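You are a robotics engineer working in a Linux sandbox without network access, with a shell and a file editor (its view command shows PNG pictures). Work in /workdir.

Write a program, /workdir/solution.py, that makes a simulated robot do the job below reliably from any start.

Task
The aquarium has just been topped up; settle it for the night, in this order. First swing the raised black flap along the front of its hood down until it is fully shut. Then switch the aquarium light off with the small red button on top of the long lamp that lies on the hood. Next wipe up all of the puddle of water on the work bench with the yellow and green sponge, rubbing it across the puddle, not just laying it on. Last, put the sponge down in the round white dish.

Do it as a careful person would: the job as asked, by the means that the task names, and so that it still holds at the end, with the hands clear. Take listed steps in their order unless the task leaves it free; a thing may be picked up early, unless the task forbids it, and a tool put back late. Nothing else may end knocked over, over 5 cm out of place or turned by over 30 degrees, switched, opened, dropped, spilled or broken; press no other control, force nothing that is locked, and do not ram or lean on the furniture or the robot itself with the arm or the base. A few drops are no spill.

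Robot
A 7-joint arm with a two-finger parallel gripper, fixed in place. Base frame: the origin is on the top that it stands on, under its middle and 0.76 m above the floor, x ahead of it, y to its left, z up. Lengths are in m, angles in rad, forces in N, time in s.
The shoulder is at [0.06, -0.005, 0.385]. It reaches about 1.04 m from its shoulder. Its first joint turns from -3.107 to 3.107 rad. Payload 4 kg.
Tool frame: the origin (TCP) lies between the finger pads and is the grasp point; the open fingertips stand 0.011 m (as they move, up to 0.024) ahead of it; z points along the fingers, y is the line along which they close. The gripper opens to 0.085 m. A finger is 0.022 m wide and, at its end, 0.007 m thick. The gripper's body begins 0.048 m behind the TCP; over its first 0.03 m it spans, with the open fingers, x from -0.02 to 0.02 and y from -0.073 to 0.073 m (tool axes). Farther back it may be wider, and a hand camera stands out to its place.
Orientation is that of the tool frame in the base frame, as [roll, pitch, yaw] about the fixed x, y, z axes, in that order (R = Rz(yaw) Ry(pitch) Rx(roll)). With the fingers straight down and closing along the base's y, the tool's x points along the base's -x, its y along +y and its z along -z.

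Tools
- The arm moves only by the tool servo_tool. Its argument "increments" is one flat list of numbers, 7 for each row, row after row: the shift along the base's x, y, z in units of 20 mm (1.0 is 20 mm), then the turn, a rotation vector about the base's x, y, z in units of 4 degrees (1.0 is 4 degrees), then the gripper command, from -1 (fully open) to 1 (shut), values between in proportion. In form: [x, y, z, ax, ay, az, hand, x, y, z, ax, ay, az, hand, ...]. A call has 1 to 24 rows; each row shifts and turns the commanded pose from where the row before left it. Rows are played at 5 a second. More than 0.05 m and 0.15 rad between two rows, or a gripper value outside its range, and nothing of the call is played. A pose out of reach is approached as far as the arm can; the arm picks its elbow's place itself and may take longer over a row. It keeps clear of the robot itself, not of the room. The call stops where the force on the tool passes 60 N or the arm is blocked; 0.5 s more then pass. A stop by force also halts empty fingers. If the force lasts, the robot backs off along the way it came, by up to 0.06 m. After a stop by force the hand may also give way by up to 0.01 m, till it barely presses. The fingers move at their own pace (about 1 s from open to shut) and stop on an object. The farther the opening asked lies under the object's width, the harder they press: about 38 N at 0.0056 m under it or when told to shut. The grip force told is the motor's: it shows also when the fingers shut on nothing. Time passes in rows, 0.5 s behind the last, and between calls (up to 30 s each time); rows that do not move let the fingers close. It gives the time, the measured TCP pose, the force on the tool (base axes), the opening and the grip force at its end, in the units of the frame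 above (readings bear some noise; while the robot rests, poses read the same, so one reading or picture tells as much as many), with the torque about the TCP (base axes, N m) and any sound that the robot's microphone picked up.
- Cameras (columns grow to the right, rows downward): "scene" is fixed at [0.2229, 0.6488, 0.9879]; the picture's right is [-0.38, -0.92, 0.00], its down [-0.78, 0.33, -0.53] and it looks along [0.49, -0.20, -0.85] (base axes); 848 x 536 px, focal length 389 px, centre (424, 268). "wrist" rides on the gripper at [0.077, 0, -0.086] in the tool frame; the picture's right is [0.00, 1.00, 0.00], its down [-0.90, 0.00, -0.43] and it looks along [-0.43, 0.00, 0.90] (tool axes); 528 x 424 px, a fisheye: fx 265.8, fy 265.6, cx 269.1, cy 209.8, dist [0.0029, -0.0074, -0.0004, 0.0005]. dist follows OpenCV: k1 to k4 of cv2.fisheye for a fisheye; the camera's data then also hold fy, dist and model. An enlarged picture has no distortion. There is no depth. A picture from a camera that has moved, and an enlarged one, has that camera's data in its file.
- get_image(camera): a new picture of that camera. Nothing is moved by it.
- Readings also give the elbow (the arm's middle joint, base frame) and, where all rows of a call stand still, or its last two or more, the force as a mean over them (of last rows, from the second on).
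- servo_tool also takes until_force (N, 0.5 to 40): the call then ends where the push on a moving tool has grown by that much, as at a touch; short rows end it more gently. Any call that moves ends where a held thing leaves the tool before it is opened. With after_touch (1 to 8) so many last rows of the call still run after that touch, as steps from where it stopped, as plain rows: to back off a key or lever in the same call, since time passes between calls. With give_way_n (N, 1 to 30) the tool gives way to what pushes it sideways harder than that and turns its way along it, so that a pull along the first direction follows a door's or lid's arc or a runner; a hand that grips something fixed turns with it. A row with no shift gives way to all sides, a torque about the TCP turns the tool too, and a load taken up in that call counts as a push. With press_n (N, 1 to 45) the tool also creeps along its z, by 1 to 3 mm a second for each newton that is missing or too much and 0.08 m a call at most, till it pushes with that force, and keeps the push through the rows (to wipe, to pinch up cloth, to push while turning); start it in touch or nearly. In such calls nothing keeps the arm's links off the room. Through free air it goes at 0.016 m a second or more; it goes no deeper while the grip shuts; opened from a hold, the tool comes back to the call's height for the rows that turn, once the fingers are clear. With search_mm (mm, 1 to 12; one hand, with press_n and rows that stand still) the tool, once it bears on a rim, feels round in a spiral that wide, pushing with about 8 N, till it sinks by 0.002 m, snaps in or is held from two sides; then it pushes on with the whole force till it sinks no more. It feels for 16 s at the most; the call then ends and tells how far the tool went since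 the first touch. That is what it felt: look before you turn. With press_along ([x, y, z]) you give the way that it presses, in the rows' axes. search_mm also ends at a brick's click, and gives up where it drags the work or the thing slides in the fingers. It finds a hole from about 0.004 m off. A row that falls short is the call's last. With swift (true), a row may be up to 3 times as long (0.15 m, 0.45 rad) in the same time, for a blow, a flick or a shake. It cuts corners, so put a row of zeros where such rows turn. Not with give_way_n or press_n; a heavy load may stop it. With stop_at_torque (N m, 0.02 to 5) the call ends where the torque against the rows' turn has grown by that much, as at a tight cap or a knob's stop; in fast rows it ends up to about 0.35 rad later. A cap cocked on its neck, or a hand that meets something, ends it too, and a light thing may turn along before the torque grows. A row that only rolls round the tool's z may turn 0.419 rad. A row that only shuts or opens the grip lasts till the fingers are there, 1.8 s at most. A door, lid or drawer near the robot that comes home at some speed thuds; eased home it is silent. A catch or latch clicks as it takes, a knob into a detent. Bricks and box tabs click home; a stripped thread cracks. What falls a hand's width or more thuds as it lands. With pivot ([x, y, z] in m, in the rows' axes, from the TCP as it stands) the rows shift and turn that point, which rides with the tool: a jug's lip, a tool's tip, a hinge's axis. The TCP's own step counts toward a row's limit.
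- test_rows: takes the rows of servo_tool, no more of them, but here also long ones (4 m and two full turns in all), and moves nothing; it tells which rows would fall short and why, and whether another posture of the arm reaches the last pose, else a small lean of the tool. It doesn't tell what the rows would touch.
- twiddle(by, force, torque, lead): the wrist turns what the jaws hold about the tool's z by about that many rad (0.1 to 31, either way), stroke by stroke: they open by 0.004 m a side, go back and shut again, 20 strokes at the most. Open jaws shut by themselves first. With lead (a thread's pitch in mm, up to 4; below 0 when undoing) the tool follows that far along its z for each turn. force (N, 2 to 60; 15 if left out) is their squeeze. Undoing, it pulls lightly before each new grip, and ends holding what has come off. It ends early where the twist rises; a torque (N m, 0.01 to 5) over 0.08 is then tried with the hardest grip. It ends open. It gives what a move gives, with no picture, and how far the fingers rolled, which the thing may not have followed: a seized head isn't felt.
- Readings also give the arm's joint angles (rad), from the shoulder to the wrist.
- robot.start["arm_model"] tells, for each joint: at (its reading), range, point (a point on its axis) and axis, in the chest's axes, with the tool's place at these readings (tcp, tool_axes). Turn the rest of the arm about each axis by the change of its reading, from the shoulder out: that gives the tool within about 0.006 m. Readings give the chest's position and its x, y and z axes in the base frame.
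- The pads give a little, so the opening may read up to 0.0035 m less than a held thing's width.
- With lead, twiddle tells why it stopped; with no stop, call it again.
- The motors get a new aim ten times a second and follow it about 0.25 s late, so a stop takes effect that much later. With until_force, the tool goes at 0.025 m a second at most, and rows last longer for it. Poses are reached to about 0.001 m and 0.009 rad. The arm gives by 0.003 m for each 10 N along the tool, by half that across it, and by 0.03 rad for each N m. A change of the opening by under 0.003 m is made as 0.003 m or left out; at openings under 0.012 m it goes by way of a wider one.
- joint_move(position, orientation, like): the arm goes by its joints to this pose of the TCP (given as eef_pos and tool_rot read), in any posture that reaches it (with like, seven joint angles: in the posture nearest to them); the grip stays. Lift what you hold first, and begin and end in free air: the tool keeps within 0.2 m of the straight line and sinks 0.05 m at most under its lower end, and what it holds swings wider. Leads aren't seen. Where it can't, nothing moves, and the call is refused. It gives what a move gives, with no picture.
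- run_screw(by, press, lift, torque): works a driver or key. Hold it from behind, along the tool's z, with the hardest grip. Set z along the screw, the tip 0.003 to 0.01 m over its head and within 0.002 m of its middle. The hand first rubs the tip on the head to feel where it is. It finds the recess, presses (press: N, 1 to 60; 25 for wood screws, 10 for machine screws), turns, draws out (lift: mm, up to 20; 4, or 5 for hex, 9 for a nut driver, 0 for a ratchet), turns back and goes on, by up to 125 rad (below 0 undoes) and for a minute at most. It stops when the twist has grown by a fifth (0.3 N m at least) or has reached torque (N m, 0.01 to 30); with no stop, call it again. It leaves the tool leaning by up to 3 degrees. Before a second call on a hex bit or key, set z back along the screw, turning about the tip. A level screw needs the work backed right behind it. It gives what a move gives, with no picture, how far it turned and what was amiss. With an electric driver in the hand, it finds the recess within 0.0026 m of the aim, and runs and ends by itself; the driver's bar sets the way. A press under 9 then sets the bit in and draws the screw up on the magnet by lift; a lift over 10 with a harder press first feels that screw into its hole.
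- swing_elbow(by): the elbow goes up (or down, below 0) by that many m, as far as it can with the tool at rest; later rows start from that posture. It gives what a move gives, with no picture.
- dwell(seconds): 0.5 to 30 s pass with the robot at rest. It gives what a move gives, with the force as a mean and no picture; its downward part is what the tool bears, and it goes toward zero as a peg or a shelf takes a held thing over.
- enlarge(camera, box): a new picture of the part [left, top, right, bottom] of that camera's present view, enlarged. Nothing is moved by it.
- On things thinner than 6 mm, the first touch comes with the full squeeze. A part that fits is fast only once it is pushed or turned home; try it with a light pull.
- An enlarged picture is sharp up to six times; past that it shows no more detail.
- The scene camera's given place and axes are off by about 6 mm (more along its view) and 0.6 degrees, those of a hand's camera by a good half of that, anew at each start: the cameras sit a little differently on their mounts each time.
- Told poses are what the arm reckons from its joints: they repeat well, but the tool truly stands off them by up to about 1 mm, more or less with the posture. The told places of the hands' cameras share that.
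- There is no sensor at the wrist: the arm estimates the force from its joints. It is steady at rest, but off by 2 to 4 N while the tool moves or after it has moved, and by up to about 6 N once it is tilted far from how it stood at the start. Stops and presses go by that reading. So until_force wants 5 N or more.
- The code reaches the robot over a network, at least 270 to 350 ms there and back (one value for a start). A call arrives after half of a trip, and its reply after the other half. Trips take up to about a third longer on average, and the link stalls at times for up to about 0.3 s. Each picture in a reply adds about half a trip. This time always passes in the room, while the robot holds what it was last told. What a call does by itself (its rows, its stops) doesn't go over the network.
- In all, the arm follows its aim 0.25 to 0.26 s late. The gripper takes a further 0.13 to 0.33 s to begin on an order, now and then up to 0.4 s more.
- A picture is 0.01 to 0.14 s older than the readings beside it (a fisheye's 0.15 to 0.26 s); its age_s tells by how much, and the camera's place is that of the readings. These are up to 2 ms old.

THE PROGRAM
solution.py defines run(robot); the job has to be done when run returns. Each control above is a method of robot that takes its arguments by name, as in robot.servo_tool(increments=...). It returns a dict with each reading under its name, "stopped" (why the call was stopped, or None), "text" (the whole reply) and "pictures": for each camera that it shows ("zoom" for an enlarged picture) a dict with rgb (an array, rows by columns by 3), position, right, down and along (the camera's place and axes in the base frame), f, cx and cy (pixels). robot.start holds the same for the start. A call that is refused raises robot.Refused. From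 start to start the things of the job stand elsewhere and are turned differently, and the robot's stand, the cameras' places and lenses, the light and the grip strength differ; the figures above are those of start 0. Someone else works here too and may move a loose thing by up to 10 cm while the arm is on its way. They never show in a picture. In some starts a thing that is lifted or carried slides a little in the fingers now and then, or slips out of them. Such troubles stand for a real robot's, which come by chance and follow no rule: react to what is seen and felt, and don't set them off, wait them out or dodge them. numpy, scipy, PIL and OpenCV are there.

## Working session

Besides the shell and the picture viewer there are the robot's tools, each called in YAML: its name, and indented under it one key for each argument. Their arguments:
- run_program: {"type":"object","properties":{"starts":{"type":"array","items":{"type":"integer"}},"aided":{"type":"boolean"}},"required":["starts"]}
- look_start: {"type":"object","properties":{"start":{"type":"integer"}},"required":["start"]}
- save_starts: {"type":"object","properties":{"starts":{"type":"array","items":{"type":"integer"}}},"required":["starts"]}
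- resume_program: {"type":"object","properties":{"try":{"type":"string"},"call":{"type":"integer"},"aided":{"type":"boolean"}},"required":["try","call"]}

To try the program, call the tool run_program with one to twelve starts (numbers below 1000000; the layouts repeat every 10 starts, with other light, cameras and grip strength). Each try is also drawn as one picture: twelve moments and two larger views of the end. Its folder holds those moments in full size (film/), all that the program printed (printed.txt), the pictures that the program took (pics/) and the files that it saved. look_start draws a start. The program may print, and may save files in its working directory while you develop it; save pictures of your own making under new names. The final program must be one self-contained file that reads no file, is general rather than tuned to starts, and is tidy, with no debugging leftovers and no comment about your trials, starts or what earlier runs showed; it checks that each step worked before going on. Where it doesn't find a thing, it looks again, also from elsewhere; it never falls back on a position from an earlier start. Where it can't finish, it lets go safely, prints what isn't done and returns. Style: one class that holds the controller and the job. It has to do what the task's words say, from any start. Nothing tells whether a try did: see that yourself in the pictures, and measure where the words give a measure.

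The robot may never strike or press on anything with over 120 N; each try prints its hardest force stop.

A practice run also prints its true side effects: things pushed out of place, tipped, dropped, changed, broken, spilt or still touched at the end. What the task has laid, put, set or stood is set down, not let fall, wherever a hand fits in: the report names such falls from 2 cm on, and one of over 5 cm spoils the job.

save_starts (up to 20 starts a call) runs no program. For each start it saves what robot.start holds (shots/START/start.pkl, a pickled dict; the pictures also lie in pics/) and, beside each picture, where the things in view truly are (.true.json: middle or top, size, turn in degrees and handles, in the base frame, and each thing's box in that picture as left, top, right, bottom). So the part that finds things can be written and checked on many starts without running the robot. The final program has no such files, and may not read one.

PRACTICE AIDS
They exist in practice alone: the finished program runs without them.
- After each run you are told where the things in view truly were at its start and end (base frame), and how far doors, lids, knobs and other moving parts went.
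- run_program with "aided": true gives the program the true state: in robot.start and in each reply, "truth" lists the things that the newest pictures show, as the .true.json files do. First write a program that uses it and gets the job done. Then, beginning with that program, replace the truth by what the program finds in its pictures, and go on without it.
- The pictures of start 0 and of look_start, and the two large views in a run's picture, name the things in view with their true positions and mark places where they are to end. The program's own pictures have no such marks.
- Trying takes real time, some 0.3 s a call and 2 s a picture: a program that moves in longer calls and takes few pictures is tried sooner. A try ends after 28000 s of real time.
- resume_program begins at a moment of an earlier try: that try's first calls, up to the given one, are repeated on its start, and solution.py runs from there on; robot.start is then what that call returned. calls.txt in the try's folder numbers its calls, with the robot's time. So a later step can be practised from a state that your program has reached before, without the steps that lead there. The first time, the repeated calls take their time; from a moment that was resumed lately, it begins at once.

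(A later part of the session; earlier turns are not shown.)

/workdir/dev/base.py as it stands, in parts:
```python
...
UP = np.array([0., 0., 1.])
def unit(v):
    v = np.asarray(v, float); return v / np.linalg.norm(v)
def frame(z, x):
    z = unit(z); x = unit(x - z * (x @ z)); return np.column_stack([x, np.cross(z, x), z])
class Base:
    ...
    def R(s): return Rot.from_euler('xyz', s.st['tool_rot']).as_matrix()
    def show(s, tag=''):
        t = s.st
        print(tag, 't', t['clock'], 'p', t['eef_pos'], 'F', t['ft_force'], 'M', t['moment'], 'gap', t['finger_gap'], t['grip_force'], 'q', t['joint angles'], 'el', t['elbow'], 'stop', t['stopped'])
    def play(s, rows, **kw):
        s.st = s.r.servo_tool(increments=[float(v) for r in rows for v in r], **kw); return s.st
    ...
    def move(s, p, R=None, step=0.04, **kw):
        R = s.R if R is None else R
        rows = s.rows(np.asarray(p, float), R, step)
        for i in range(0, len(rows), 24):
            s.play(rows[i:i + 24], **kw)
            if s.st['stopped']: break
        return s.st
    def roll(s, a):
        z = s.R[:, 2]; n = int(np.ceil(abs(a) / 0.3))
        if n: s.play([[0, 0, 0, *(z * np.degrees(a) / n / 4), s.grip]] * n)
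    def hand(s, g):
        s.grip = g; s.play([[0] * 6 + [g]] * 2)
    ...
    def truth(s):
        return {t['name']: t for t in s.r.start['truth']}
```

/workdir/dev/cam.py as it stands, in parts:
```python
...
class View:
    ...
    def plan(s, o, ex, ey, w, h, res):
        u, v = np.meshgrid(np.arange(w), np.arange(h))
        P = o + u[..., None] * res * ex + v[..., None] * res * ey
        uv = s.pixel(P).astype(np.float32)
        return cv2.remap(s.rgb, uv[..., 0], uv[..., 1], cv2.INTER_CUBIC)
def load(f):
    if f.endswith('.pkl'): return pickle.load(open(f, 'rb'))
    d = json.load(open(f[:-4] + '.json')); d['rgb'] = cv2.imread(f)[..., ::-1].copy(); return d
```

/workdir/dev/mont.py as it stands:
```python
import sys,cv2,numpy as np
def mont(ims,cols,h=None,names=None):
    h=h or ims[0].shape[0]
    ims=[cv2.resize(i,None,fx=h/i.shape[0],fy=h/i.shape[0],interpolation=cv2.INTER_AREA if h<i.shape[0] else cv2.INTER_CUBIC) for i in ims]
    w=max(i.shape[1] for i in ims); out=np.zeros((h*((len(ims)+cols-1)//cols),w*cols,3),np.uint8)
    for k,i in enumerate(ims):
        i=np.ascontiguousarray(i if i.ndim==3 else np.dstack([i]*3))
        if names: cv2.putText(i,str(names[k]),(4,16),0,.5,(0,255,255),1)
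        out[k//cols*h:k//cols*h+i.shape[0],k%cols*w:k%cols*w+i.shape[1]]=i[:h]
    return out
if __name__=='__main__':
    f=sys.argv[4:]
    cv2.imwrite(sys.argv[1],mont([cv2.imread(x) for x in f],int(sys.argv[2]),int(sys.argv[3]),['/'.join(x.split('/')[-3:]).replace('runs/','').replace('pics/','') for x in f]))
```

run_program:
  starts: [0]
  aided: true

```text
start 0: the program ran to its end; ended at 57 s after 47 calls; force stops 0; side effects: sponge was laid on the spill, not wiped over it; picture: runs/005_start0/film.png
truly, at the start (base frame, m): feeding flap middle [0.876, 0.365, 0.373], turned to 85.0 degrees (shut 0.0, open 100.0); strip light button middle [0.814, 0.192, 0.385], slid to -0.0 (shut 0.0, open 0.003); sponge middle [0.391, -0.08, 0.016]; plastic dish middle [0.502, -0.163, 0.025], turned -135.0 degrees; red goldfish middle [0.74, 0.272, 0.302], turned 49.0 degrees
truly, at the end (base frame, m): feeding flap middle [0.85, 0.39, 0.332], turned to -0.0 degrees (shut 0.0, open 100.0); strip light button middle [0.814, 0.192, 0.385], slid to -0.0 (shut 0.0, open 0.003); sponge middle [0.391, -0.08, 0.016]; plastic dish middle [0.502, -0.163, 0.025], turned -135.0 degrees; lid middle [0.417, -0.29, 0.104], turned -135.0 degrees; fish flakes middle [0.417, -0.29, 0.055], turned -135.0 degrees; strip light plug middle [0.593, -0.31, 0.14], turned -135.0 degrees
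truly, parts that move: feeding flap turns from 0 (shut) to 100 (open) degrees: 85 at the start, -0 to 85 on the way, -0 at the end; strip light button slides from 0 (shut) to 3 (open) mm: -0 at the start, -0 to 1 on the way, -0 at the end; filter button slides from 0 (shut) to 3 (open) mm: -0 at the start, -0 to -0 on the way, -0 at the end
.0, 0.0, -1.0], 'now': -0.0, 'shut_open': [0.0, 0.003]}, {'name': 'sponge', 'centre': [0.391, -0.08, 0.016], 'corners': [[0.445, -0.074, 0.003], [0.406, -0.028, 0.003], [0.338, -0.086, 0.017], [0.376, -0.132, 0.003]], 'top_z': 0.032}, {'name': 'plastic dish', 'centre': [0.502, -0.163, 0.025], 'size': [0.132, 0.129, 0.051], 'yaw': -135.0, 'tilt': 0, 'foot_top_z': [0.0, 0.051]}, {'name': 'lid', 'centre': [0.417, -0.29, 0.104], 'size': [0.066, 0.066, 0.018], 'yaw': -135.0, 'tilt': 0, 'foot_top_z': [0.095, 0.113]}, {'name': 'fish flakes', 'centre': [0.417, -0.29, 0.055], 'size': [0.058, 0.058, 0.11], 'yaw': -135.0, 'tilt': 0, 'foot_top_z': [0.0, 0.11]}, {'name': 'strip light plug', 'centre': [0.593, -0.31, 0.14], 'size': [0.03, 0.034, 0.043], 'yaw': -135.0, 'tilt': 90, 'foot_top_z': [0.123, 0.157]}], 'pictures': {}}
0.19 {'stopped': None, 'text': 'would fall short: row 1 (row 1: joint 4 at its end (1 is at the shoulder); short by 0.081 m and 0.0 rad; no clear posture reaches the last pose from here; it does with the tool turned by [-0.227, 0.14, 0.0] rad about the base axes)', 'would fall short': 'row 1 (row 1: joint 4 at its end (1 is at the shoulder); short by 0.081 m and 0.0 rad; no clear posture reaches the last pose from here; it does with the tool turned by [-0.227, 0.14, 0.0] rad about the base axes)', 'truth': [{'name': 'feeding flap', 'centre': [0.85, 0.39, 0.332], 'handles': [[0.824, 0.421, 0.333]], 'moves': 'turns', 'axis': [0.71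, 0.71, 0.0], 'pivot': [0.881, 0.364, 0.333], 'now': -0.0, 'shut_open': [0.0, 100.0]}, {'name': 'strip light button', 'centre': [0.814, 0.192, 0.385], 'handles': [[0.814, 0.192, 0.388]], 'moves': 'slides', 'axis': [0.0, 0.0, -1.0], 'now': -0.0, 'shut_open': [0.0, 0.003]}, {'name': 'sponge', 'centre': [0.391, -0.08, 0.016], 'corners': [[0.445, -0.074, 0.003], [0.406, -0.028, 0.003], [0.338, -0.086, 0.017], [0.376, -0.132, 0.003]], 'top_z': 0.032}, {'name': 'plastic dish', 'centre': [0.502, -0.163, 0.025], 'size': [0.132, 0.129, 0.051], 'yaw': -135.0, 'tilt': 0, 'foot_top_z': [0.0, 0.051]}, {'name': 'lid', 'centre': [0.417, -0.29, 0.104], 'size': [0.066, 0.066, 0.018], 'yaw': -135.0, 'tilt': 0, 'foot_top_z': [0.095, 0.113]}, {'name': 'fish flakes', 'centre': [0.417, -0.29, 0.055], 'size': [0.058, 0.058, 0.11], 'yaw': -135.0, 'tilt': 0, 'foot_top_z': [0.0, 0.11]}, {'name': 'strip light plug', 'centre': [0.593, -0.31, 0.14], 'size': [0.03, 0.034, 0.043], 'yaw': -135.0, 'tilt': 90, 'foot_top_z': [0.123, 0.157]}], 'pictures': {}}
```

```bash
cd /workdir/runs/005_start0; cut -c1-330 printed.txt; python3 ../../dev/mont.py ../../v/m.png 4 424 v1.png above.png behind.png home.png shut.png overb2.png pressed.png after.png v5.png hub.png hub2.png; python3 ../../dev/mont.py ../../v/m2.png 2 400 behind_s.png home_s.png after_s.png
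```

```text
v1 t 5.7 p [0.5244, 0.1195, 0.6004] F [3.7, -2.5, 0.2] M [0.08, 0.38, 0.36] gap 0.0851 0.1 q [0.703, -0.267, 0.321, 1.937, 0.398, 0.44, -0.356] el [-0.019, -0.0752, 0.791] stop None
above t 9.7 p [0.7766, 0.2229, 0.4708] F [1.7, -1.8, 0.3] M [0.16, 0.23, 0.24] gap 0.0 28.7 q [0.393, 0.78, 0.677, 0.754, -0.923, 1.302, 0.869] el [0.339, 0.108, 0.681] stop None
behind t 13.3 p [0.7743, 0.2253, 0.4173] F [0.9, -0.6, 0.0] M [0.09, 0.13, 0.06] gap 0.0 28.6 q [0.44, 0.785, 0.675, 0.932, -0.953, 1.171, 0.979] el [0.3341, 0.1219, 0.68] stop None
phi80 t 16.4 p [0.7575, 0.2416, 0.4206] F [1.5, -1.5, -1.7] M [0.26, -0.03, 0.16] gap 0.0 28.7 q [0.489, 0.75, 0.679, 0.988, -0.934, 1.148, 0.963] el [0.319, 0.13, 0.69] stop None
[]
[78.8]
phi70 t 18.2 p [0.7499, 0.2492, 0.4186] F [0.2, -3.0, -2.1] M [0.39, -0.01, 0.26] gap 0.0 28.9 q [0.52, 0.731, 0.681, 1.035, -0.927, 1.114, 0.969] el [0.31, 0.1348, 0.6951] stop None
[]
[-0.0]
phi60 t 20.4 p [0.7425, 0.2576, 0.4133] F [0.6, -1.9, 0.1] M [0.14, 0.1, 0.22] gap 0.0 28.7 q [0.536, 0.724, 0.672, 1.063, -0.925, 1.1, 0.977] el [0.306, 0.1381, 0.698] stop None
[]
[-0.0]
phi50 t 22.3 p [0.7351, 0.2626, 0.4087] F [2.0, -1.8, -1.0] M [0.22, 0.29, 0.28] gap 0.0 28.8 q [0.564, 0.707, 0.674, 1.114, -0.922, 1.059, 0.977] el [0.2969, 0.1421, 0.7021] stop None
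[]
[-0.0]
phi40 t 24.3 p [0.7307, 0.2697, 0.3998] F [2.2, -2.2, -1.2] M [0.36, 0.31, 0.32] gap 0.0 28.9 q [0.581, 0.707, 0.667, 1.145, -0.923, 1.03, 0.984] el [0.2941, 0.1462, 0.7021] stop None
[]
[-0.0]
phi30 t 26.1 p [0.7247, 0.2741, 0.3926] F [2.3, -0.2, -0.5] M [-0.14, 0.24, 0.33] gap 0.0 28.9 q [0.606, 0.705, 0.686, 1.18, -0.948, 1.016, 1.012] el [0.291, 0.1509, 0.7031] stop None
[]
[-0.0]
phi20 t 28.0 p [0.7209, 0.2792, 0.3825] F [3.3, -2.7, 0.0] M [0.34, 0.44, 0.45] gap 0.0 28.3 q [0.618, 0.705, 0.677, 1.211, -0.953, 0.984, 1.026] el [0.289, 0.154, 0.7031] stop None
[]
[-0.0]
phi10 t 29.8 p [0.717, 0.2816, 0.3725] F [1.8, -1.4, -0.7] M [0.09, 0.2, 0.16] gap 0.0 28.9 q [0.632, 0.703, 0.67, 1.25, -0.96, 0.948, 1.035] el [0.2859, 0.1569, 0.7029] stop None
[]
[-0.0]
home t 32.4 p [0.7173, 0.2811, 0.3592] F [0.9, -1.4, 0.9] M [0.13, 0.31, 0.19] gap 0.0 28.2 q [0.623, 0.712, 0.649, 1.271, -0.969, 0.918, 1.056] el [0.2898, 0.156, 0.7011] stop stopped in row 1: the force on the tool changed by as much as was asked; the commanded pose now lies on the row's line, as far along as the tool got
clock: 32.4
eef_pos: [0.7173, 0.2811, 0.3592]
tool_rot: [-3.142, -0.611, 0.78]
ft_force: [0.9, -1.4, 0.9]
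moment: [0.13, 0.31, 0.19]
finger_gap: 0.0
grip_force: 28.2
joint angles: [0.623, 0.712, 0.649, 1.271, -0.969, 0.918, 1.056]
elbow: [0.2898, 0.156, 0.7011]
joints allow a turn about the tool's z of: [4.189, -3.142]
chest position: [-0.0, 0.0001, 0.3849]
chest axes: [[1.0, 0.0, 0.0], [0.0, 1.0, 0.0], [0.0, 0.0, 1.0]]
stopped in row 1: the force on the tool changed by as much as was asked; the commanded pose now lies on the row's line, as far along as the tool got [0.7207 0.2845 0.3332]
overb t 37.3 p [0.81, 0.1891, 0.4615] F [3.4, -1.5, -1.4] M [0.25, 0.35, 0.38] gap 0.0 28.9 q [0.257, 0.88, 0.634, 0.555, -0.948, 1.379, 0.85] el [0.3779, 0.077, 0.65] stop None
overb t 39.0 p [0.811, 0.1886, 0.4254] F [0.3, -1.1, -1.7] M [0.08, -0.01, 0.18] gap 0.0 28.0 q [0.3, 0.88, 0.66, 0.691, -0.974, 1.293, 0.935] el [0.3739, 0.09, 0.65] stop None
pressed t 42.0 p [0.8099, 0.189, 0.4117] F [0.0, -1.9, 2.1] M [0.25, 0.15, 0.19] gap 0.0 27.8 q [0.312, 0.869, 0.641, 0.763, -0.97, 1.239, 0.97] el [0.3699, 0.093, 0.6529] stop stopped in row 1: the force on the tool changed by as much as was asked; the commanded pose now lies on the row's line, as far along as the tool got
clock: 42.0
eef_pos: [0.8099, 0.189, 0.4117]
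tool_rot: [3.14, -0.616, 0.784]
ft_force: [0.0, -1.9, 2.1]
moment: [0.25, 0.15, 0.19]
finger_gap: 0.0
grip_force: 27.8
joint angles: [0.312, 0.869, 0.641, 0.763, -0.97, 1.239, 0.97]
elbow: [0.3699, 0.093, 0.6529]
joints allow a turn about the tool's z of: [4.014, -2.269]
chest position: [-0.0, 0.0001, 0.3849]
chest axes: [[1.0, 0.0, 0.0001], [0.0, 1.0, 0.0], [-0.0001, 0.0, 1.0]]
heard: click
stopped in row 1: the force on the tool changed by as much as was asked; the commanded pose now lies on the row's line, as far along as the tool got [0.8133 0.1924 0.3857]
overb t 43.8 p [0.8112, 0.188, 0.4579] F [1.0, 0.4, 1.3] M [-0.3, 0.28, 0.12] gap 0.0 28.9 q [0.257, 0.888, 0.641, 0.543, -0.946, 1.384, 0.838] el [0.3801, 0.0771, 0.6469] stop None
clock: 43.8
eef_pos: [0.8112, 0.188, 0.4579]
tool_rot: [-3.137, -0.604, 0.78]
ft_force: [1.0, 0.4, 1.3]
moment: [-0.3, 0.28, 0.12]
finger_gap: 0.0
grip_force: 28.9
joint angles: [0.257, 0.888, 0.641, 0.543, -0.946, 1.384, 0.838]
elbow: [0.3801, 0.0771, 0.6469]
joints allow a turn about the tool's z of: [3.84, -2.269]
chest position: [-0.0, 0.0001, 0.3849]
chest axes: [[1.0, 0.0, 0.0], [0.0, 1.0, 0.0], [0.0, 0.0, 1.0]]
v5 t 47.7 p [0.6308, 0.1496, 0.4858] F [3.8, -1.9, -1.6] M [0.17, 0.35, 0.58] gap 0.0 28.2 q [0.375, 0.278, 0.557, 1.67, -1.094, 0.927, 1.48] el [0.1731, 0.0382, 0.788] stop None
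hub t 51.6 p [0.4471, 0.0984, 0.4994] F [1.4, -0.6, -0.2] M [0.21, 0.22, 0.16] gap 0.0851 0.0 q [0.929, 0.251, 0.923, 1.356, -0.195, 1.625, 0.211] el [0.132, 0.083, 0.791] stop None
hub2 t 55.2 p [0.3996, 0.0867, 0.251] F [0.3, -0.3, 0.0] M [0.16, -0.04, 0.04] gap 0.0851 0.1 q [0.862, 0.384, 0.81, 2.072, -0.379, 0.836, 0.417] el [0.171, 0.118, 0.773] stop None
0.25 {'stopped': None, 'text': 'every row is in reach', 'every row is in reach': '', 'truth': [{'name': 'feeding flap', 'centre': [0.85, 0.39, 0.332], 'handles': [[0.824, 0.421, 0.333]], 'moves': 'turns', 'axis': [0.71, 0.71, 0.0], 'pivot': [0.881, 0.364, 0.333], 'now': -0.0, 'shut_open': [0.0, 100.0]}, {'name': 'strip light but
0.22 {'stopped': None, 'text': 'would fall short: row 1 (row 1: joint 4 at its end (1 is at the shoulder); short by 0.029 m and 0.0 rad; no clear posture reaches the last pose from here; it does with the tool turned by [0.262, 0.07, 0.0] rad about the base axes)', 'would fall short': 'row 1 (row 1: joint 4 at its end (1 is at th
0.19 {'stopped': None, 'text': 'would fall short: row 1 (row 1: joint 4 at its end (1 is at the shoulder); short by 0.081 m and 0.0 rad; no clear posture reaches the last pose from here; it does with the tool turned by [-0.227, 0.14, 0.0] rad about the base axes)', 'would fall short': 'row 1 (row 1: joint 4 at its end (1 is at t
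```

View /workdir/v/m.png

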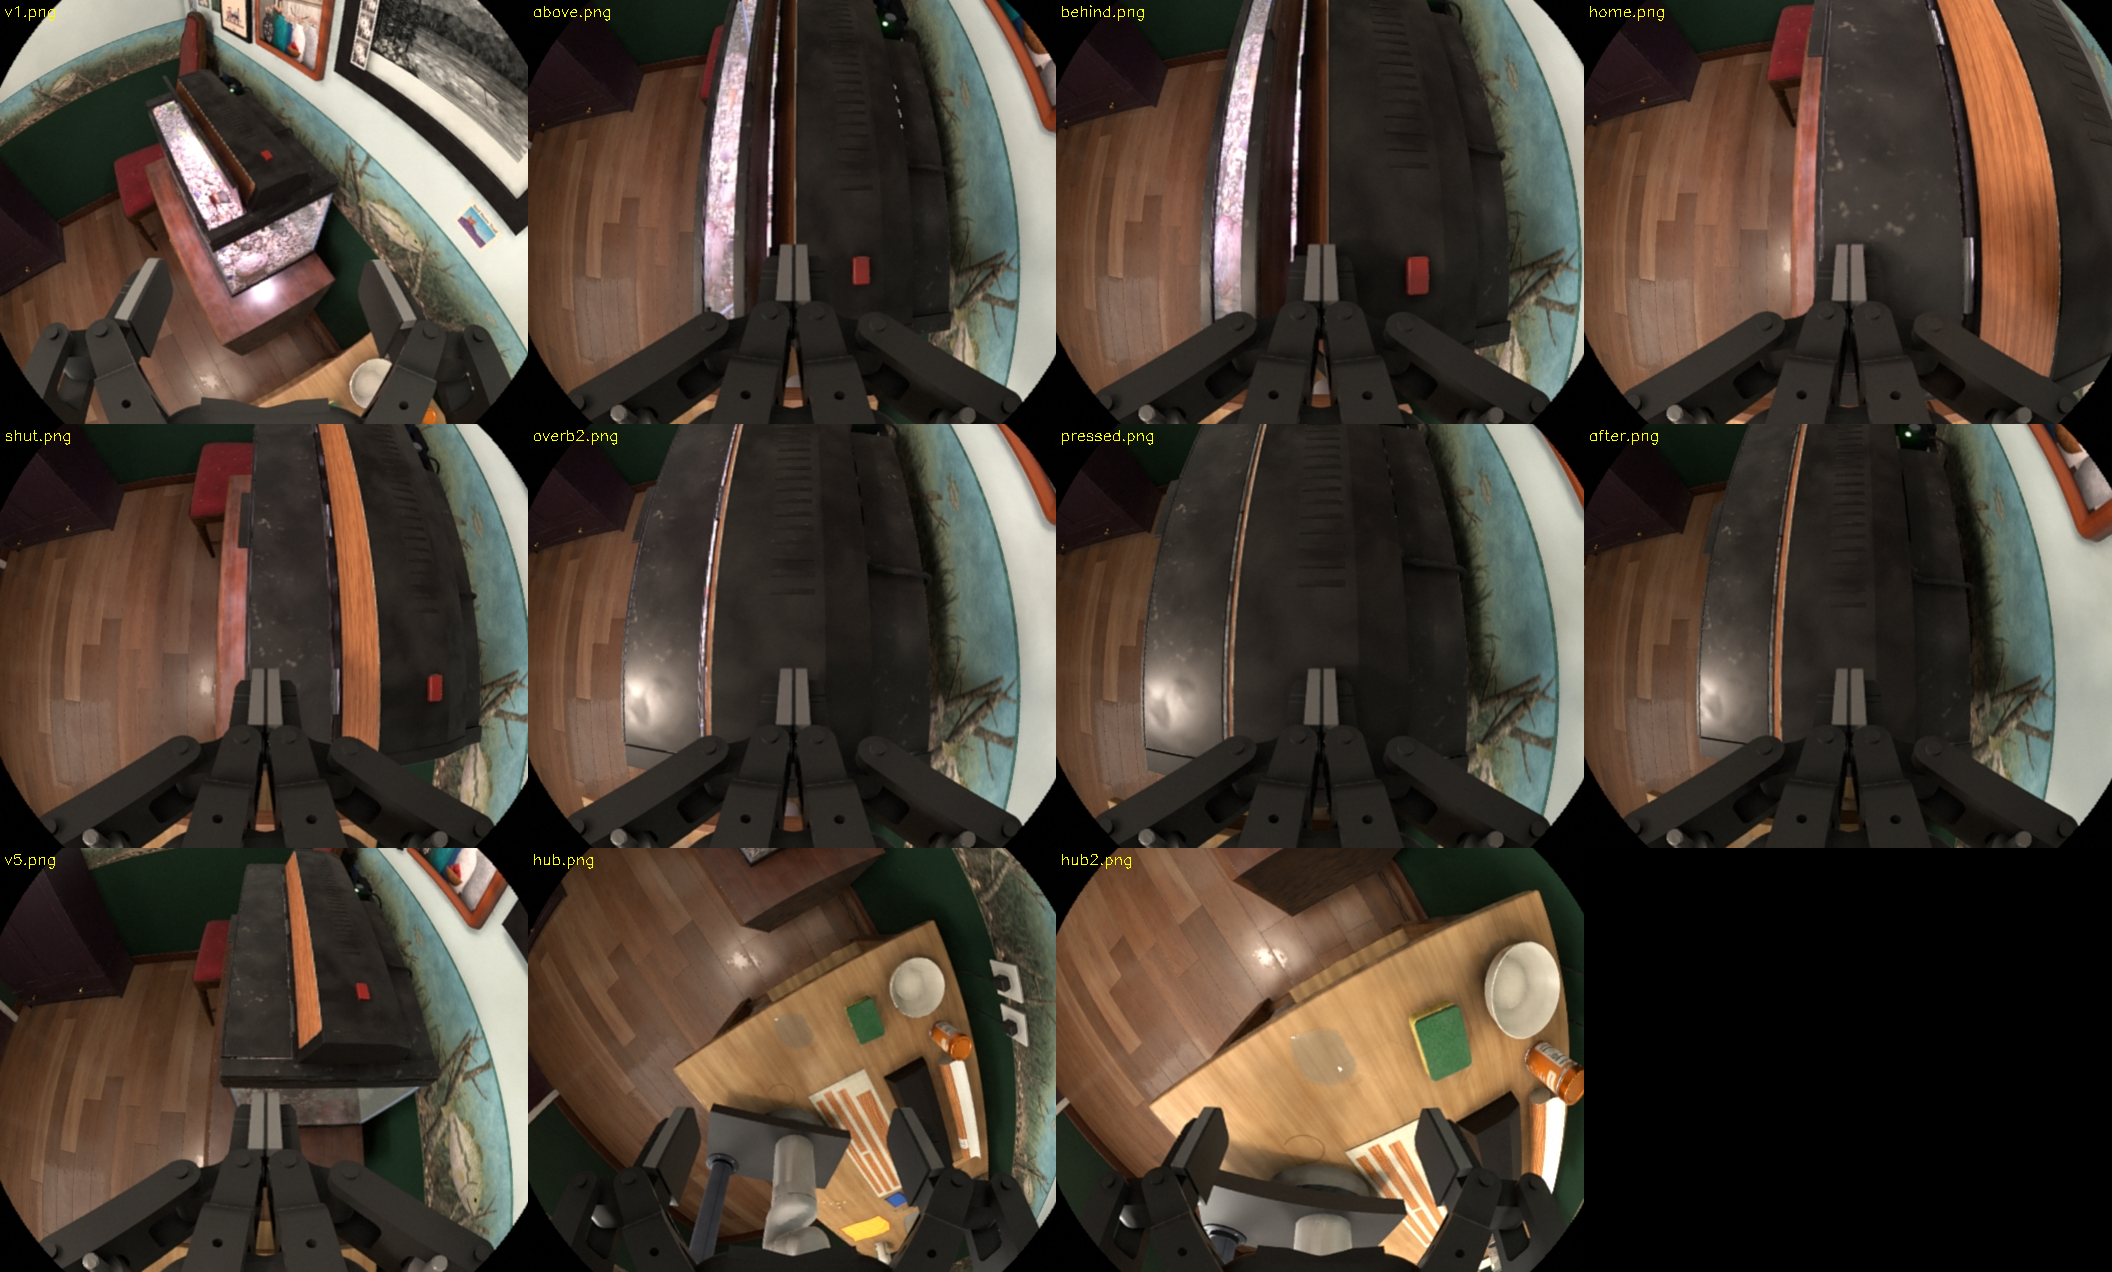

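View /workdir/v/m2.png

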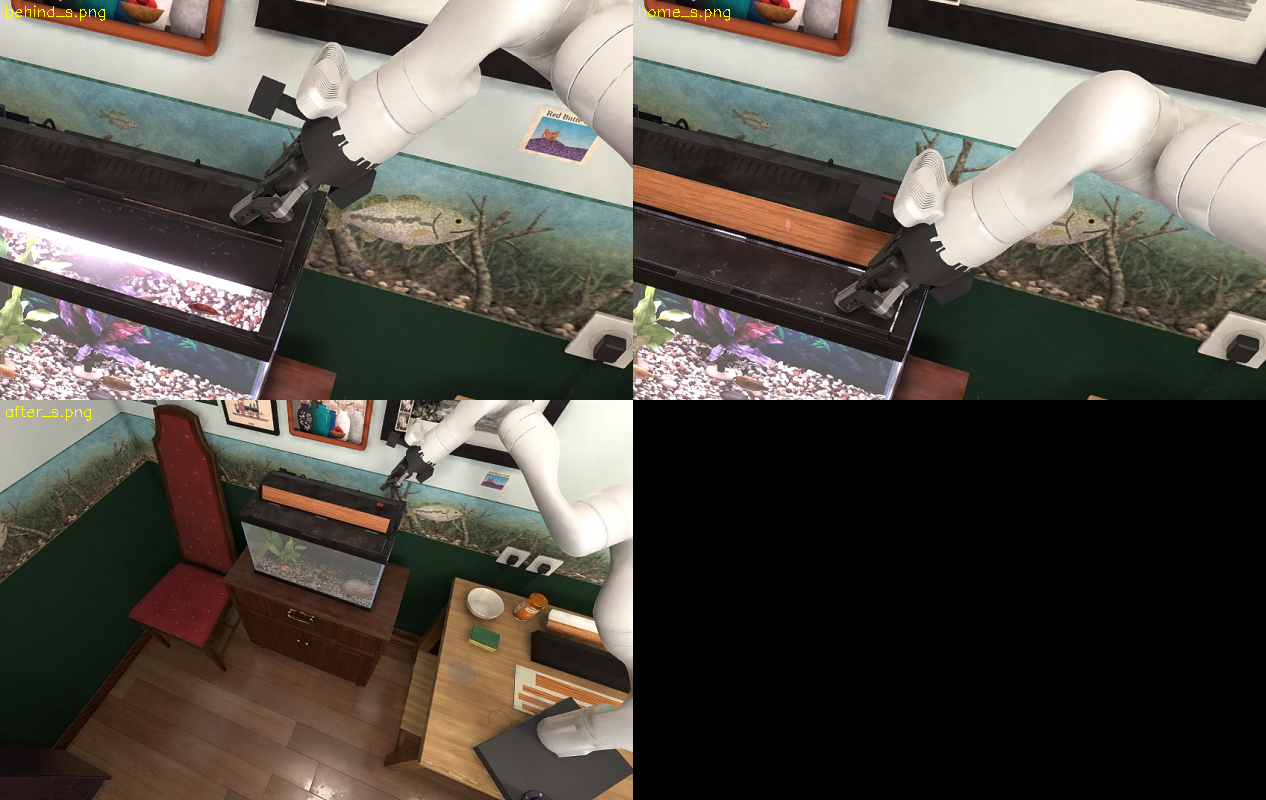

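```bash
cd /workdir; cat > dev/t2.py <<'EOF'
import sys; sys.path.insert(0,'dev')
from cam import *; from mont import mont
ims=[]
def grid(im):
    im=np.ascontiguousarray(im[...,::-1])
    for k in range(0,600,100):
        cv2.line(im,(k,0),(k,600),(0,255,0),1); cv2.line(im,(0,k),(600,k),(0,255,0),1)
    return im
for pic in (load('runs/005_start0/hub.pkl'),load('shots/1/start.pkl')['pictures']['scene'],load('shots/3/start.pkl')['pictures']['wrist'],load('shots/2/start.pkl')['pictures']['scene'],load('shots/8/start.pkl')['pictures']['scene'],load('shots/9/start.pkl')['pictures']['scene']):
    v=View(pic); ims.append(grid(v.plan(np.array([.3,.3,.1]),np.array([0,-1,0]),np.array([-1,0,0]),600,600,.001)))
cv2.imwrite('v/m.png',mont(ims,3))
EOF
python3 dev/t2.py
```

```text
(no output)
```

View /workdir/v/m.png

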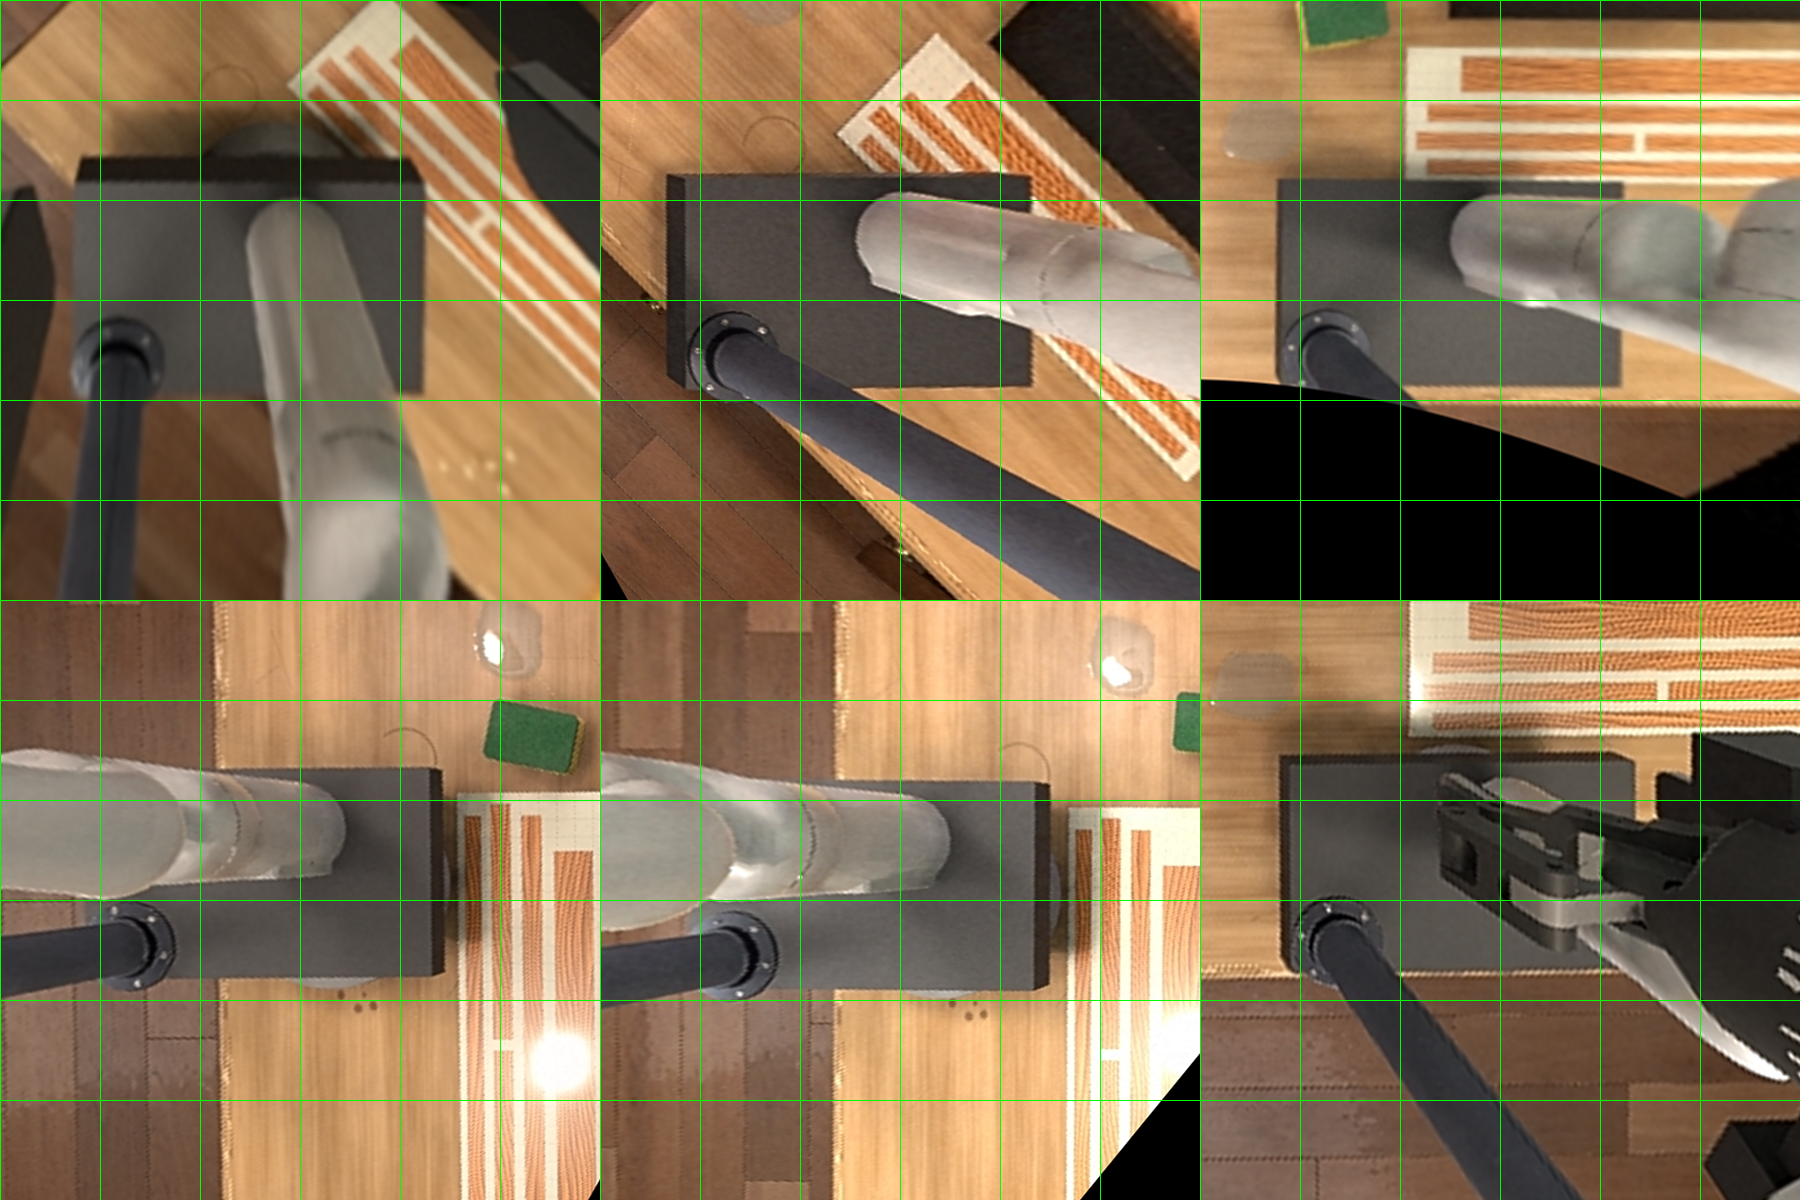

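```bash
cd /workdir; cat > dev/t3.py <<'EOF'
import sys; sys.path.insert(0,'dev')
from cam import *; from mont import mont
ims=[]
for s in range(10):
    T={t['name']:t for t in json.load(open(f'shots/{s}/pics/000_scene.true.json'))['things']}
    a=np.array(T['feeding flap']['axis']);a/=np.linalg.norm(a);n=np.array([-a[1],a[0],0]);B=np.array(T['strip light button']['centre']);B[2]=0
    v=View(load(f'shots/{s}/start.pkl')['pictures']['wrist'])
    o=B-a*.33+n*.56
    im=np.ascontiguousarray(v.plan(o,-n,-a,460,300,.0015)[...,::-1])
    px=lambda p:(int((np.array(p)-o)@-n/.0015),int((np.array(p)-o)@-a/.0015))
    cv2.polylines(im,[np.array([px(p) for p in ([-.09,-.125,0],[.12,-.125,0],[.12,.222,0],[-.09,.222,0])])],True,(0,255,0))
    cv2.circle(im,px([.06,0,0]),int(.24/.0015),(255,0,0))
    ims.append(im)
cv2.imwrite('v/m.png',mont(ims,4,None,list(range(10))))
EOF
python3 dev/t3.py
```

```text
(no output)
```

View /workdir/v/m.png

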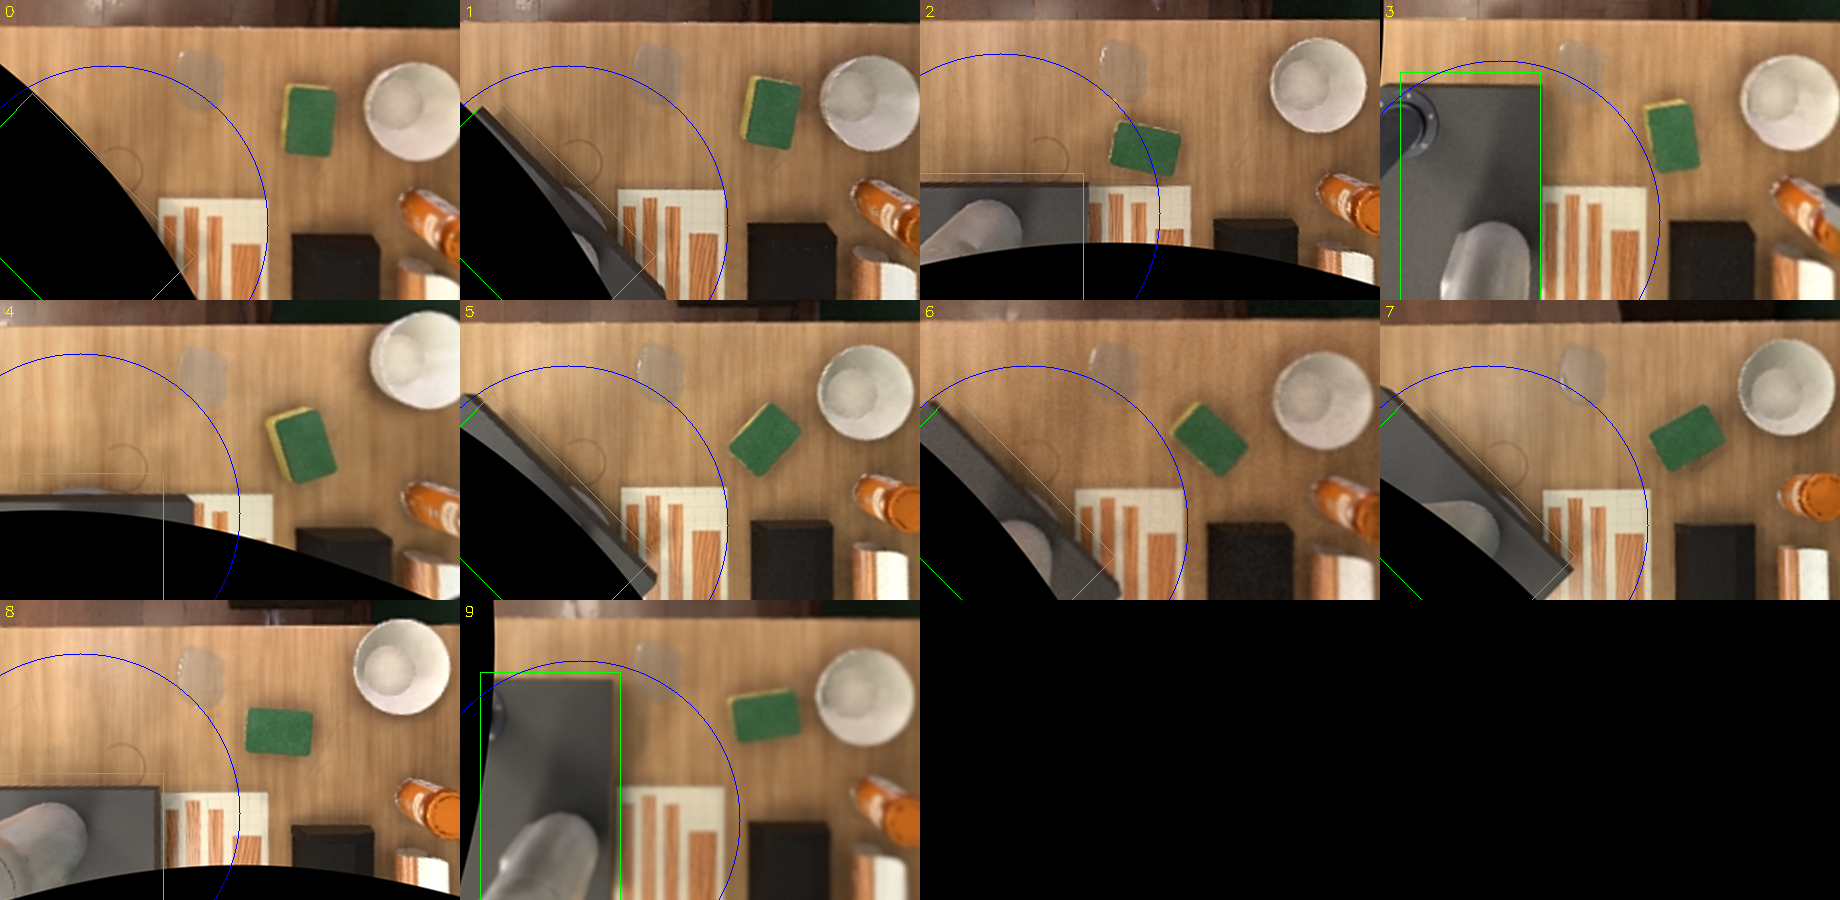

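```bash
cd /workdir; cat > dev/t4.py <<'EOF'
import sys; sys.path.insert(0,'dev')
from cam import *; from mont import mont
from scipy.spatial.transform import Rotation as Rot
ims=[]
for s,pl in ((7,0),(17,0),(5,0),(12,0),(8,1),(9,1)):
    d=load(f'shots/{s}/start.pkl'); v=View(d['pictures']['scene']); R=Rot.from_euler('xyz',d['tool_rot']).as_matrix(); p=np.array(d['eef_pos'])
    im=v.plan(p-R[:,pl]*.14-R[:,2]*.34,R[:,pl],R[:,2],420,570,1/1500)[...,::-1]
    im=np.ascontiguousarray((255*(im/255.)**.7).astype(np.uint8))
    for k in range(-3,4): cv2.line(im,(210+75*k,0),(210+75*k,600),(0,255,0),1)
    for k in range(0,8): cv2.line(im,(0,510-75*k),(600,510-75*k),(0,255,0),1)
    ims.append(im)
cv2.imwrite('v/m.png',mont(ims[:4],4))
EOF
python3 dev/t4.py
cat > dev/ex3.py <<'EOF'
def run(robot):
    b = Base(robot); T = b.truth()
    B = np.array(T['strip light button']['centre']); a = unit(T['feeding flap']['axis']); n = np.cross(UP, a)
    H = lambda x, y, z: np.array([*(B + a * x + n * y)[:2], z])
    out = unit([B[0] - 0.06, B[1], 0])
    b.roll(b.st['joint angles'][6])
    c = np.array(T['sponge']['corners']); S = np.array(T['sponge']['centre'])
    e = np.roll(c, 1, 0) - c; e[:, 2] = 0; L = unit(e[np.argmax(np.linalg.norm(e, axis=1))])
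    if L @ (S - [0.06, 0, 0]) < 0: L = -L
    t = np.radians(15)
    def lean(d): return frame(-d * np.sin(t) - UP * np.cos(t), d)
    b.move(np.array([0.06, 0, 0]) + out * 0.33 + UP * 0.25, lean(out)); b.show('hub2'); b.pic('hub2')
    b.move([S[0], S[1], 0.12], lean(L)); b.show('over'); b.pic('over')
    b.move([S[0], S[1], 0.07], lean(L)); b.show('over'); b.pic('over2')
    b.move([S[0], S[1], 0.03], lean(L), until_force=8); b.show('down'); b.pic('down')
    for g in (-0.3, -0.2, -0.1, 0.1):
        b.hand(g); b.show(f'g{g}')
    b.pic('held'); b.pic('held_s', 'scene', [560, 230, 760, 400])
    b.move([S[0], S[1], 0.08], lean(L)); b.show('up'); b.pic('up')
    P = H(-0.44, 0.26, 0); d = unit(P - [0.06, 0, 0]); y = np.cross(UP, d)
    b.move(P - y * 0.08 + UP * 0.06, lean(d)); b.show('pre'); b.pic('pre')
    b.move(b.p - UP * 0.045, lean(d), until_force=6); b.show('touch')
    b.play([[0] * 6 + [b.grip]] * 5, press_n=8, press_along=[0, 0, -1]); b.show('press'); print(b.st['text'])
    b.pic('press_s', 'scene', [560, 290, 720, 420]); b.pic('press')
    b.play([[*(y * 0.5), 0, 0, 0, b.grip]] * 16, press_n=8, press_along=[0, 0, -1]); b.show('wiped'); print(b.st['text'])
    b.pic('w1_s', 'scene', [560, 290, 720, 420])
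    b.move(b.p + UP * 0.04); b.move(P - d * 0.0 + UP * 0.2, lean(d)); b.show('look'); b.pic('look'); b.pic('w2_s', 'scene', [560, 290, 720, 420])
EOF
cat dev/base.py dev/ex3.py > solution.py
```

```text
(no output)
```

View /workdir/v/m.png

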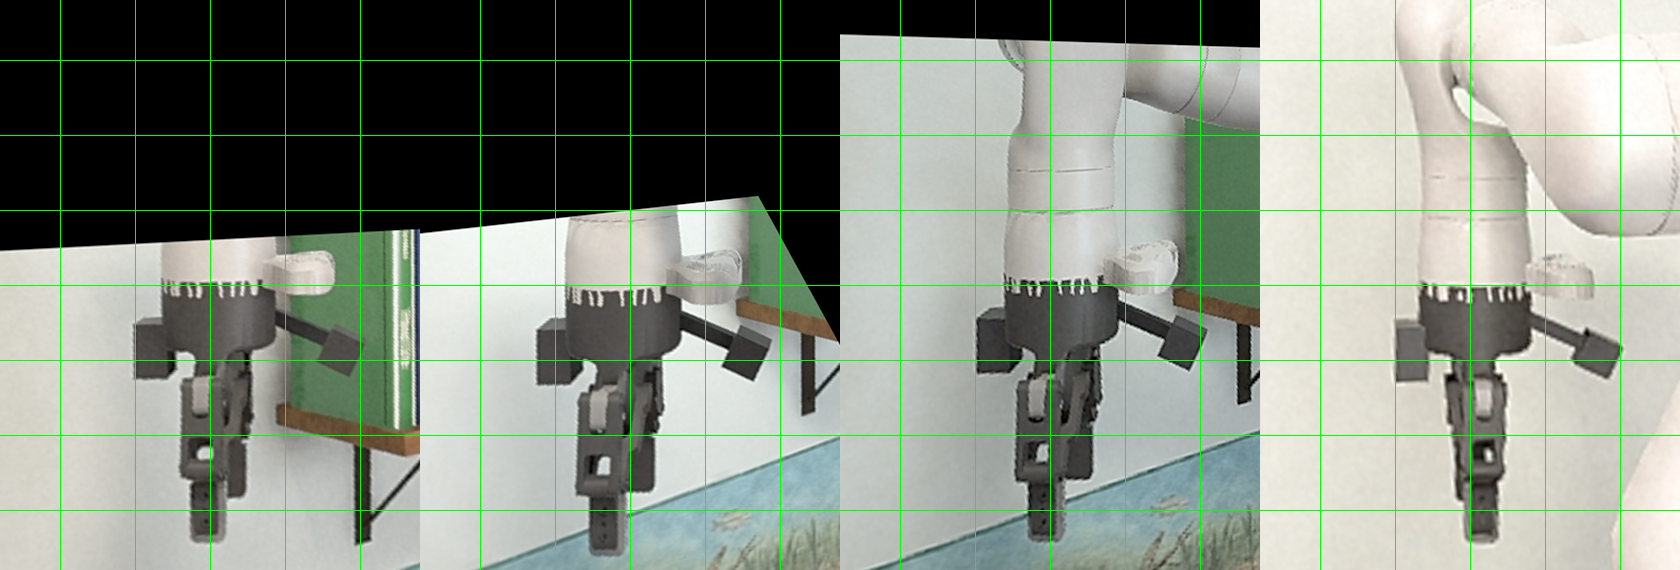

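run_program:
  starts: [0]
  aided: true

```text
start 0: the program ran to its end; ended at 41 s after 29 calls; force stops 0; side effects: sponge is still touched; picture: runs/006_start0/film.png
truly, at the start (base frame, m): feeding flap middle [0.876, 0.365, 0.373], turned to 85.0 degrees (shut 0.0, open 100.0); strip light button middle [0.814, 0.192, 0.385], slid to -0.0 (shut 0.0, open 0.003); sponge middle [0.391, -0.08, 0.016]; plastic dish middle [0.502, -0.163, 0.025], turned -135.0 degrees; red goldfish middle [0.74, 0.272, 0.302], turned 49.0 degrees
truly, at the end (base frame, m): feeding flap middle [0.876, 0.365, 0.373], turned to 85.0 degrees (shut 0.0, open 100.0); strip light button middle [0.814, 0.192, 0.385], slid to -0.0 (shut 0.0, open 0.003); sponge middle [0.317, 0.064, 0.178]; plastic dish middle [0.502, -0.163, 0.025], turned -135.0 degrees; short woodgrain strip middle [0.088, -0.149, 0.004], turned -135.0 degrees; lid middle [0.417, -0.29, 0.104], turned -135.0 degrees; fish flakes middle [0.417, -0.29, 0.055], turned -135.0 degrees
truly, parts that move: feeding flap turns from 0 (shut) to 100 (open) degrees: 85 at the start, 85 to 85 on the way, 85 at the end; strip light button slides from 0 (shut) to 3 (open) mm: -0 at the start, -0 to -0 on the way, -0 at the end
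p [0.3917, -0.0798, 0.031] F [1.5, 0.7, 3.9] M [-0.24, 0.12, 0.04] gap 0.0473 6.9 q [0.143, 0.939, 0.305, 2.04, -0.173, 0.38, 0.934] el [0.398, 0.0431, 0.6321] stop None
g0.1 t 21.8 p [0.3915, -0.0793, 0.0324] F [2.2, -1.6, 5.2] M [0.09, -0.07, -0.08] gap 0.0399 9.6 q [0.143, 0.937, 0.305, 2.044, -0.173, 0.38, 0.932] el [0.397, 0.043, 0.6331] stop None
up t 24.2 p [0.3904, -0.0804, 0.0778] F [1.0, -1.3, -0.2] M [0.22, 0.16, 0.01] gap 0.0392 6.7 q [0.166, 0.82, 0.344, 2.059, -0.134, 0.482, 0.925] el [0.3659, 0.045, 0.67] stop None
pre t 26.6 p [0.3386, -0.013, 0.0604] F [1.2, -0.6, -0.3] M [0.2, -0.06, 0.08] gap 0.0392 7.0 q [0.246, 0.843, 0.323, 2.175, -0.424, 0.445, 0.656] el [0.3682, 0.072, 0.6629] stop None
touch t 29.5 p [0.3389, -0.0136, 0.034] F [-0.2, -0.4, 5.2] M [0.06, -0.16, -0.02] gap 0.0395 8.6 q [0.208, 0.913, 0.272, 2.164, -0.447, 0.377, 0.672] el [0.3879, 0.063, 0.6408] stop stopped in row 2: the force on the tool changed by as much as was asked; the commanded pose now lies on the row's line, as far along as the tool got
press t 31.4 p [0.3389, -0.0137, 0.0328] F [-0.1, -0.3, 5.2] M [-0.04, 0.01, 0.06] gap 0.0395 8.6 q [0.206, 0.916, 0.271, 2.162, -0.449, 0.375, 0.672] el [0.3892, 0.063, 0.64] stop None
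clock: 31.4
eef_pos: [0.3389, -0.0137, 0.0328]
tool_rot: [-3.136, 0.26, 0.243]
ft_force: [-0.1, -0.3, 5.2]
mean force: [-0.24, -0.64, 5.37]
moment: [-0.04, 0.01, 0.06]
finger_gap: 0.0395
grip_force: 8.6
joint angles: [0.206, 0.916, 0.271, 2.162, -0.449, 0.375, 0.672]
elbow: [0.3892, 0.063, 0.64]
joints allow a turn about the tool's z of: [4.538, -4.014]
chest position: [-0.0, 0.0001, 0.3849]
chest axes: [[1.0, 0.0, 0.0001], [0.0, 1.0, 0.0], [-0.0001, 0.0, 1.0]]
wiped t 36.5 p [0.3008, 0.1394, 0.029] F [2.4, -6.6, 7.6] M [-0.03, -0.02, 0.01] gap 0.0399 9.7 q [0.607, 0.92, 0.199, 2.162, -0.586, 0.389, 0.354] el [0.3389, 0.1871, 0.639] stop None
clock: 36.5
eef_pos: [0.3008, 0.1394, 0.029]
tool_rot: [3.138, 0.26, 0.239]
ft_force: [2.4, -6.6, 7.6]
moment: [-0.03, -0.02, 0.01]
finger_gap: 0.0399
grip_force: 9.7
joint angles: [0.607, 0.92, 0.199, 2.162, -0.586, 0.389, 0.354]
elbow: [0.3389, 0.1871, 0.639]
joints allow a turn about the tool's z of: [4.014, -4.538]
chest position: [-0.0, 0.0001, 0.3849]
chest axes: [[1.0, 0.0, 0.0001], [0.0, 1.0, 0.0], [-0.0001, 0.0, 1.0]]
look t 40.0 p [0.318, 0.0643, 0.2007] F [1.9, 0.4, -0.3] M [-0.02, 0.21, 0.0] gap 0.0392 7.1 q [0.597, 0.463, 0.478, 2.155, -0.244, 0.85, 0.3] el [0.2211, 0.102, 0.7602] stop None
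```

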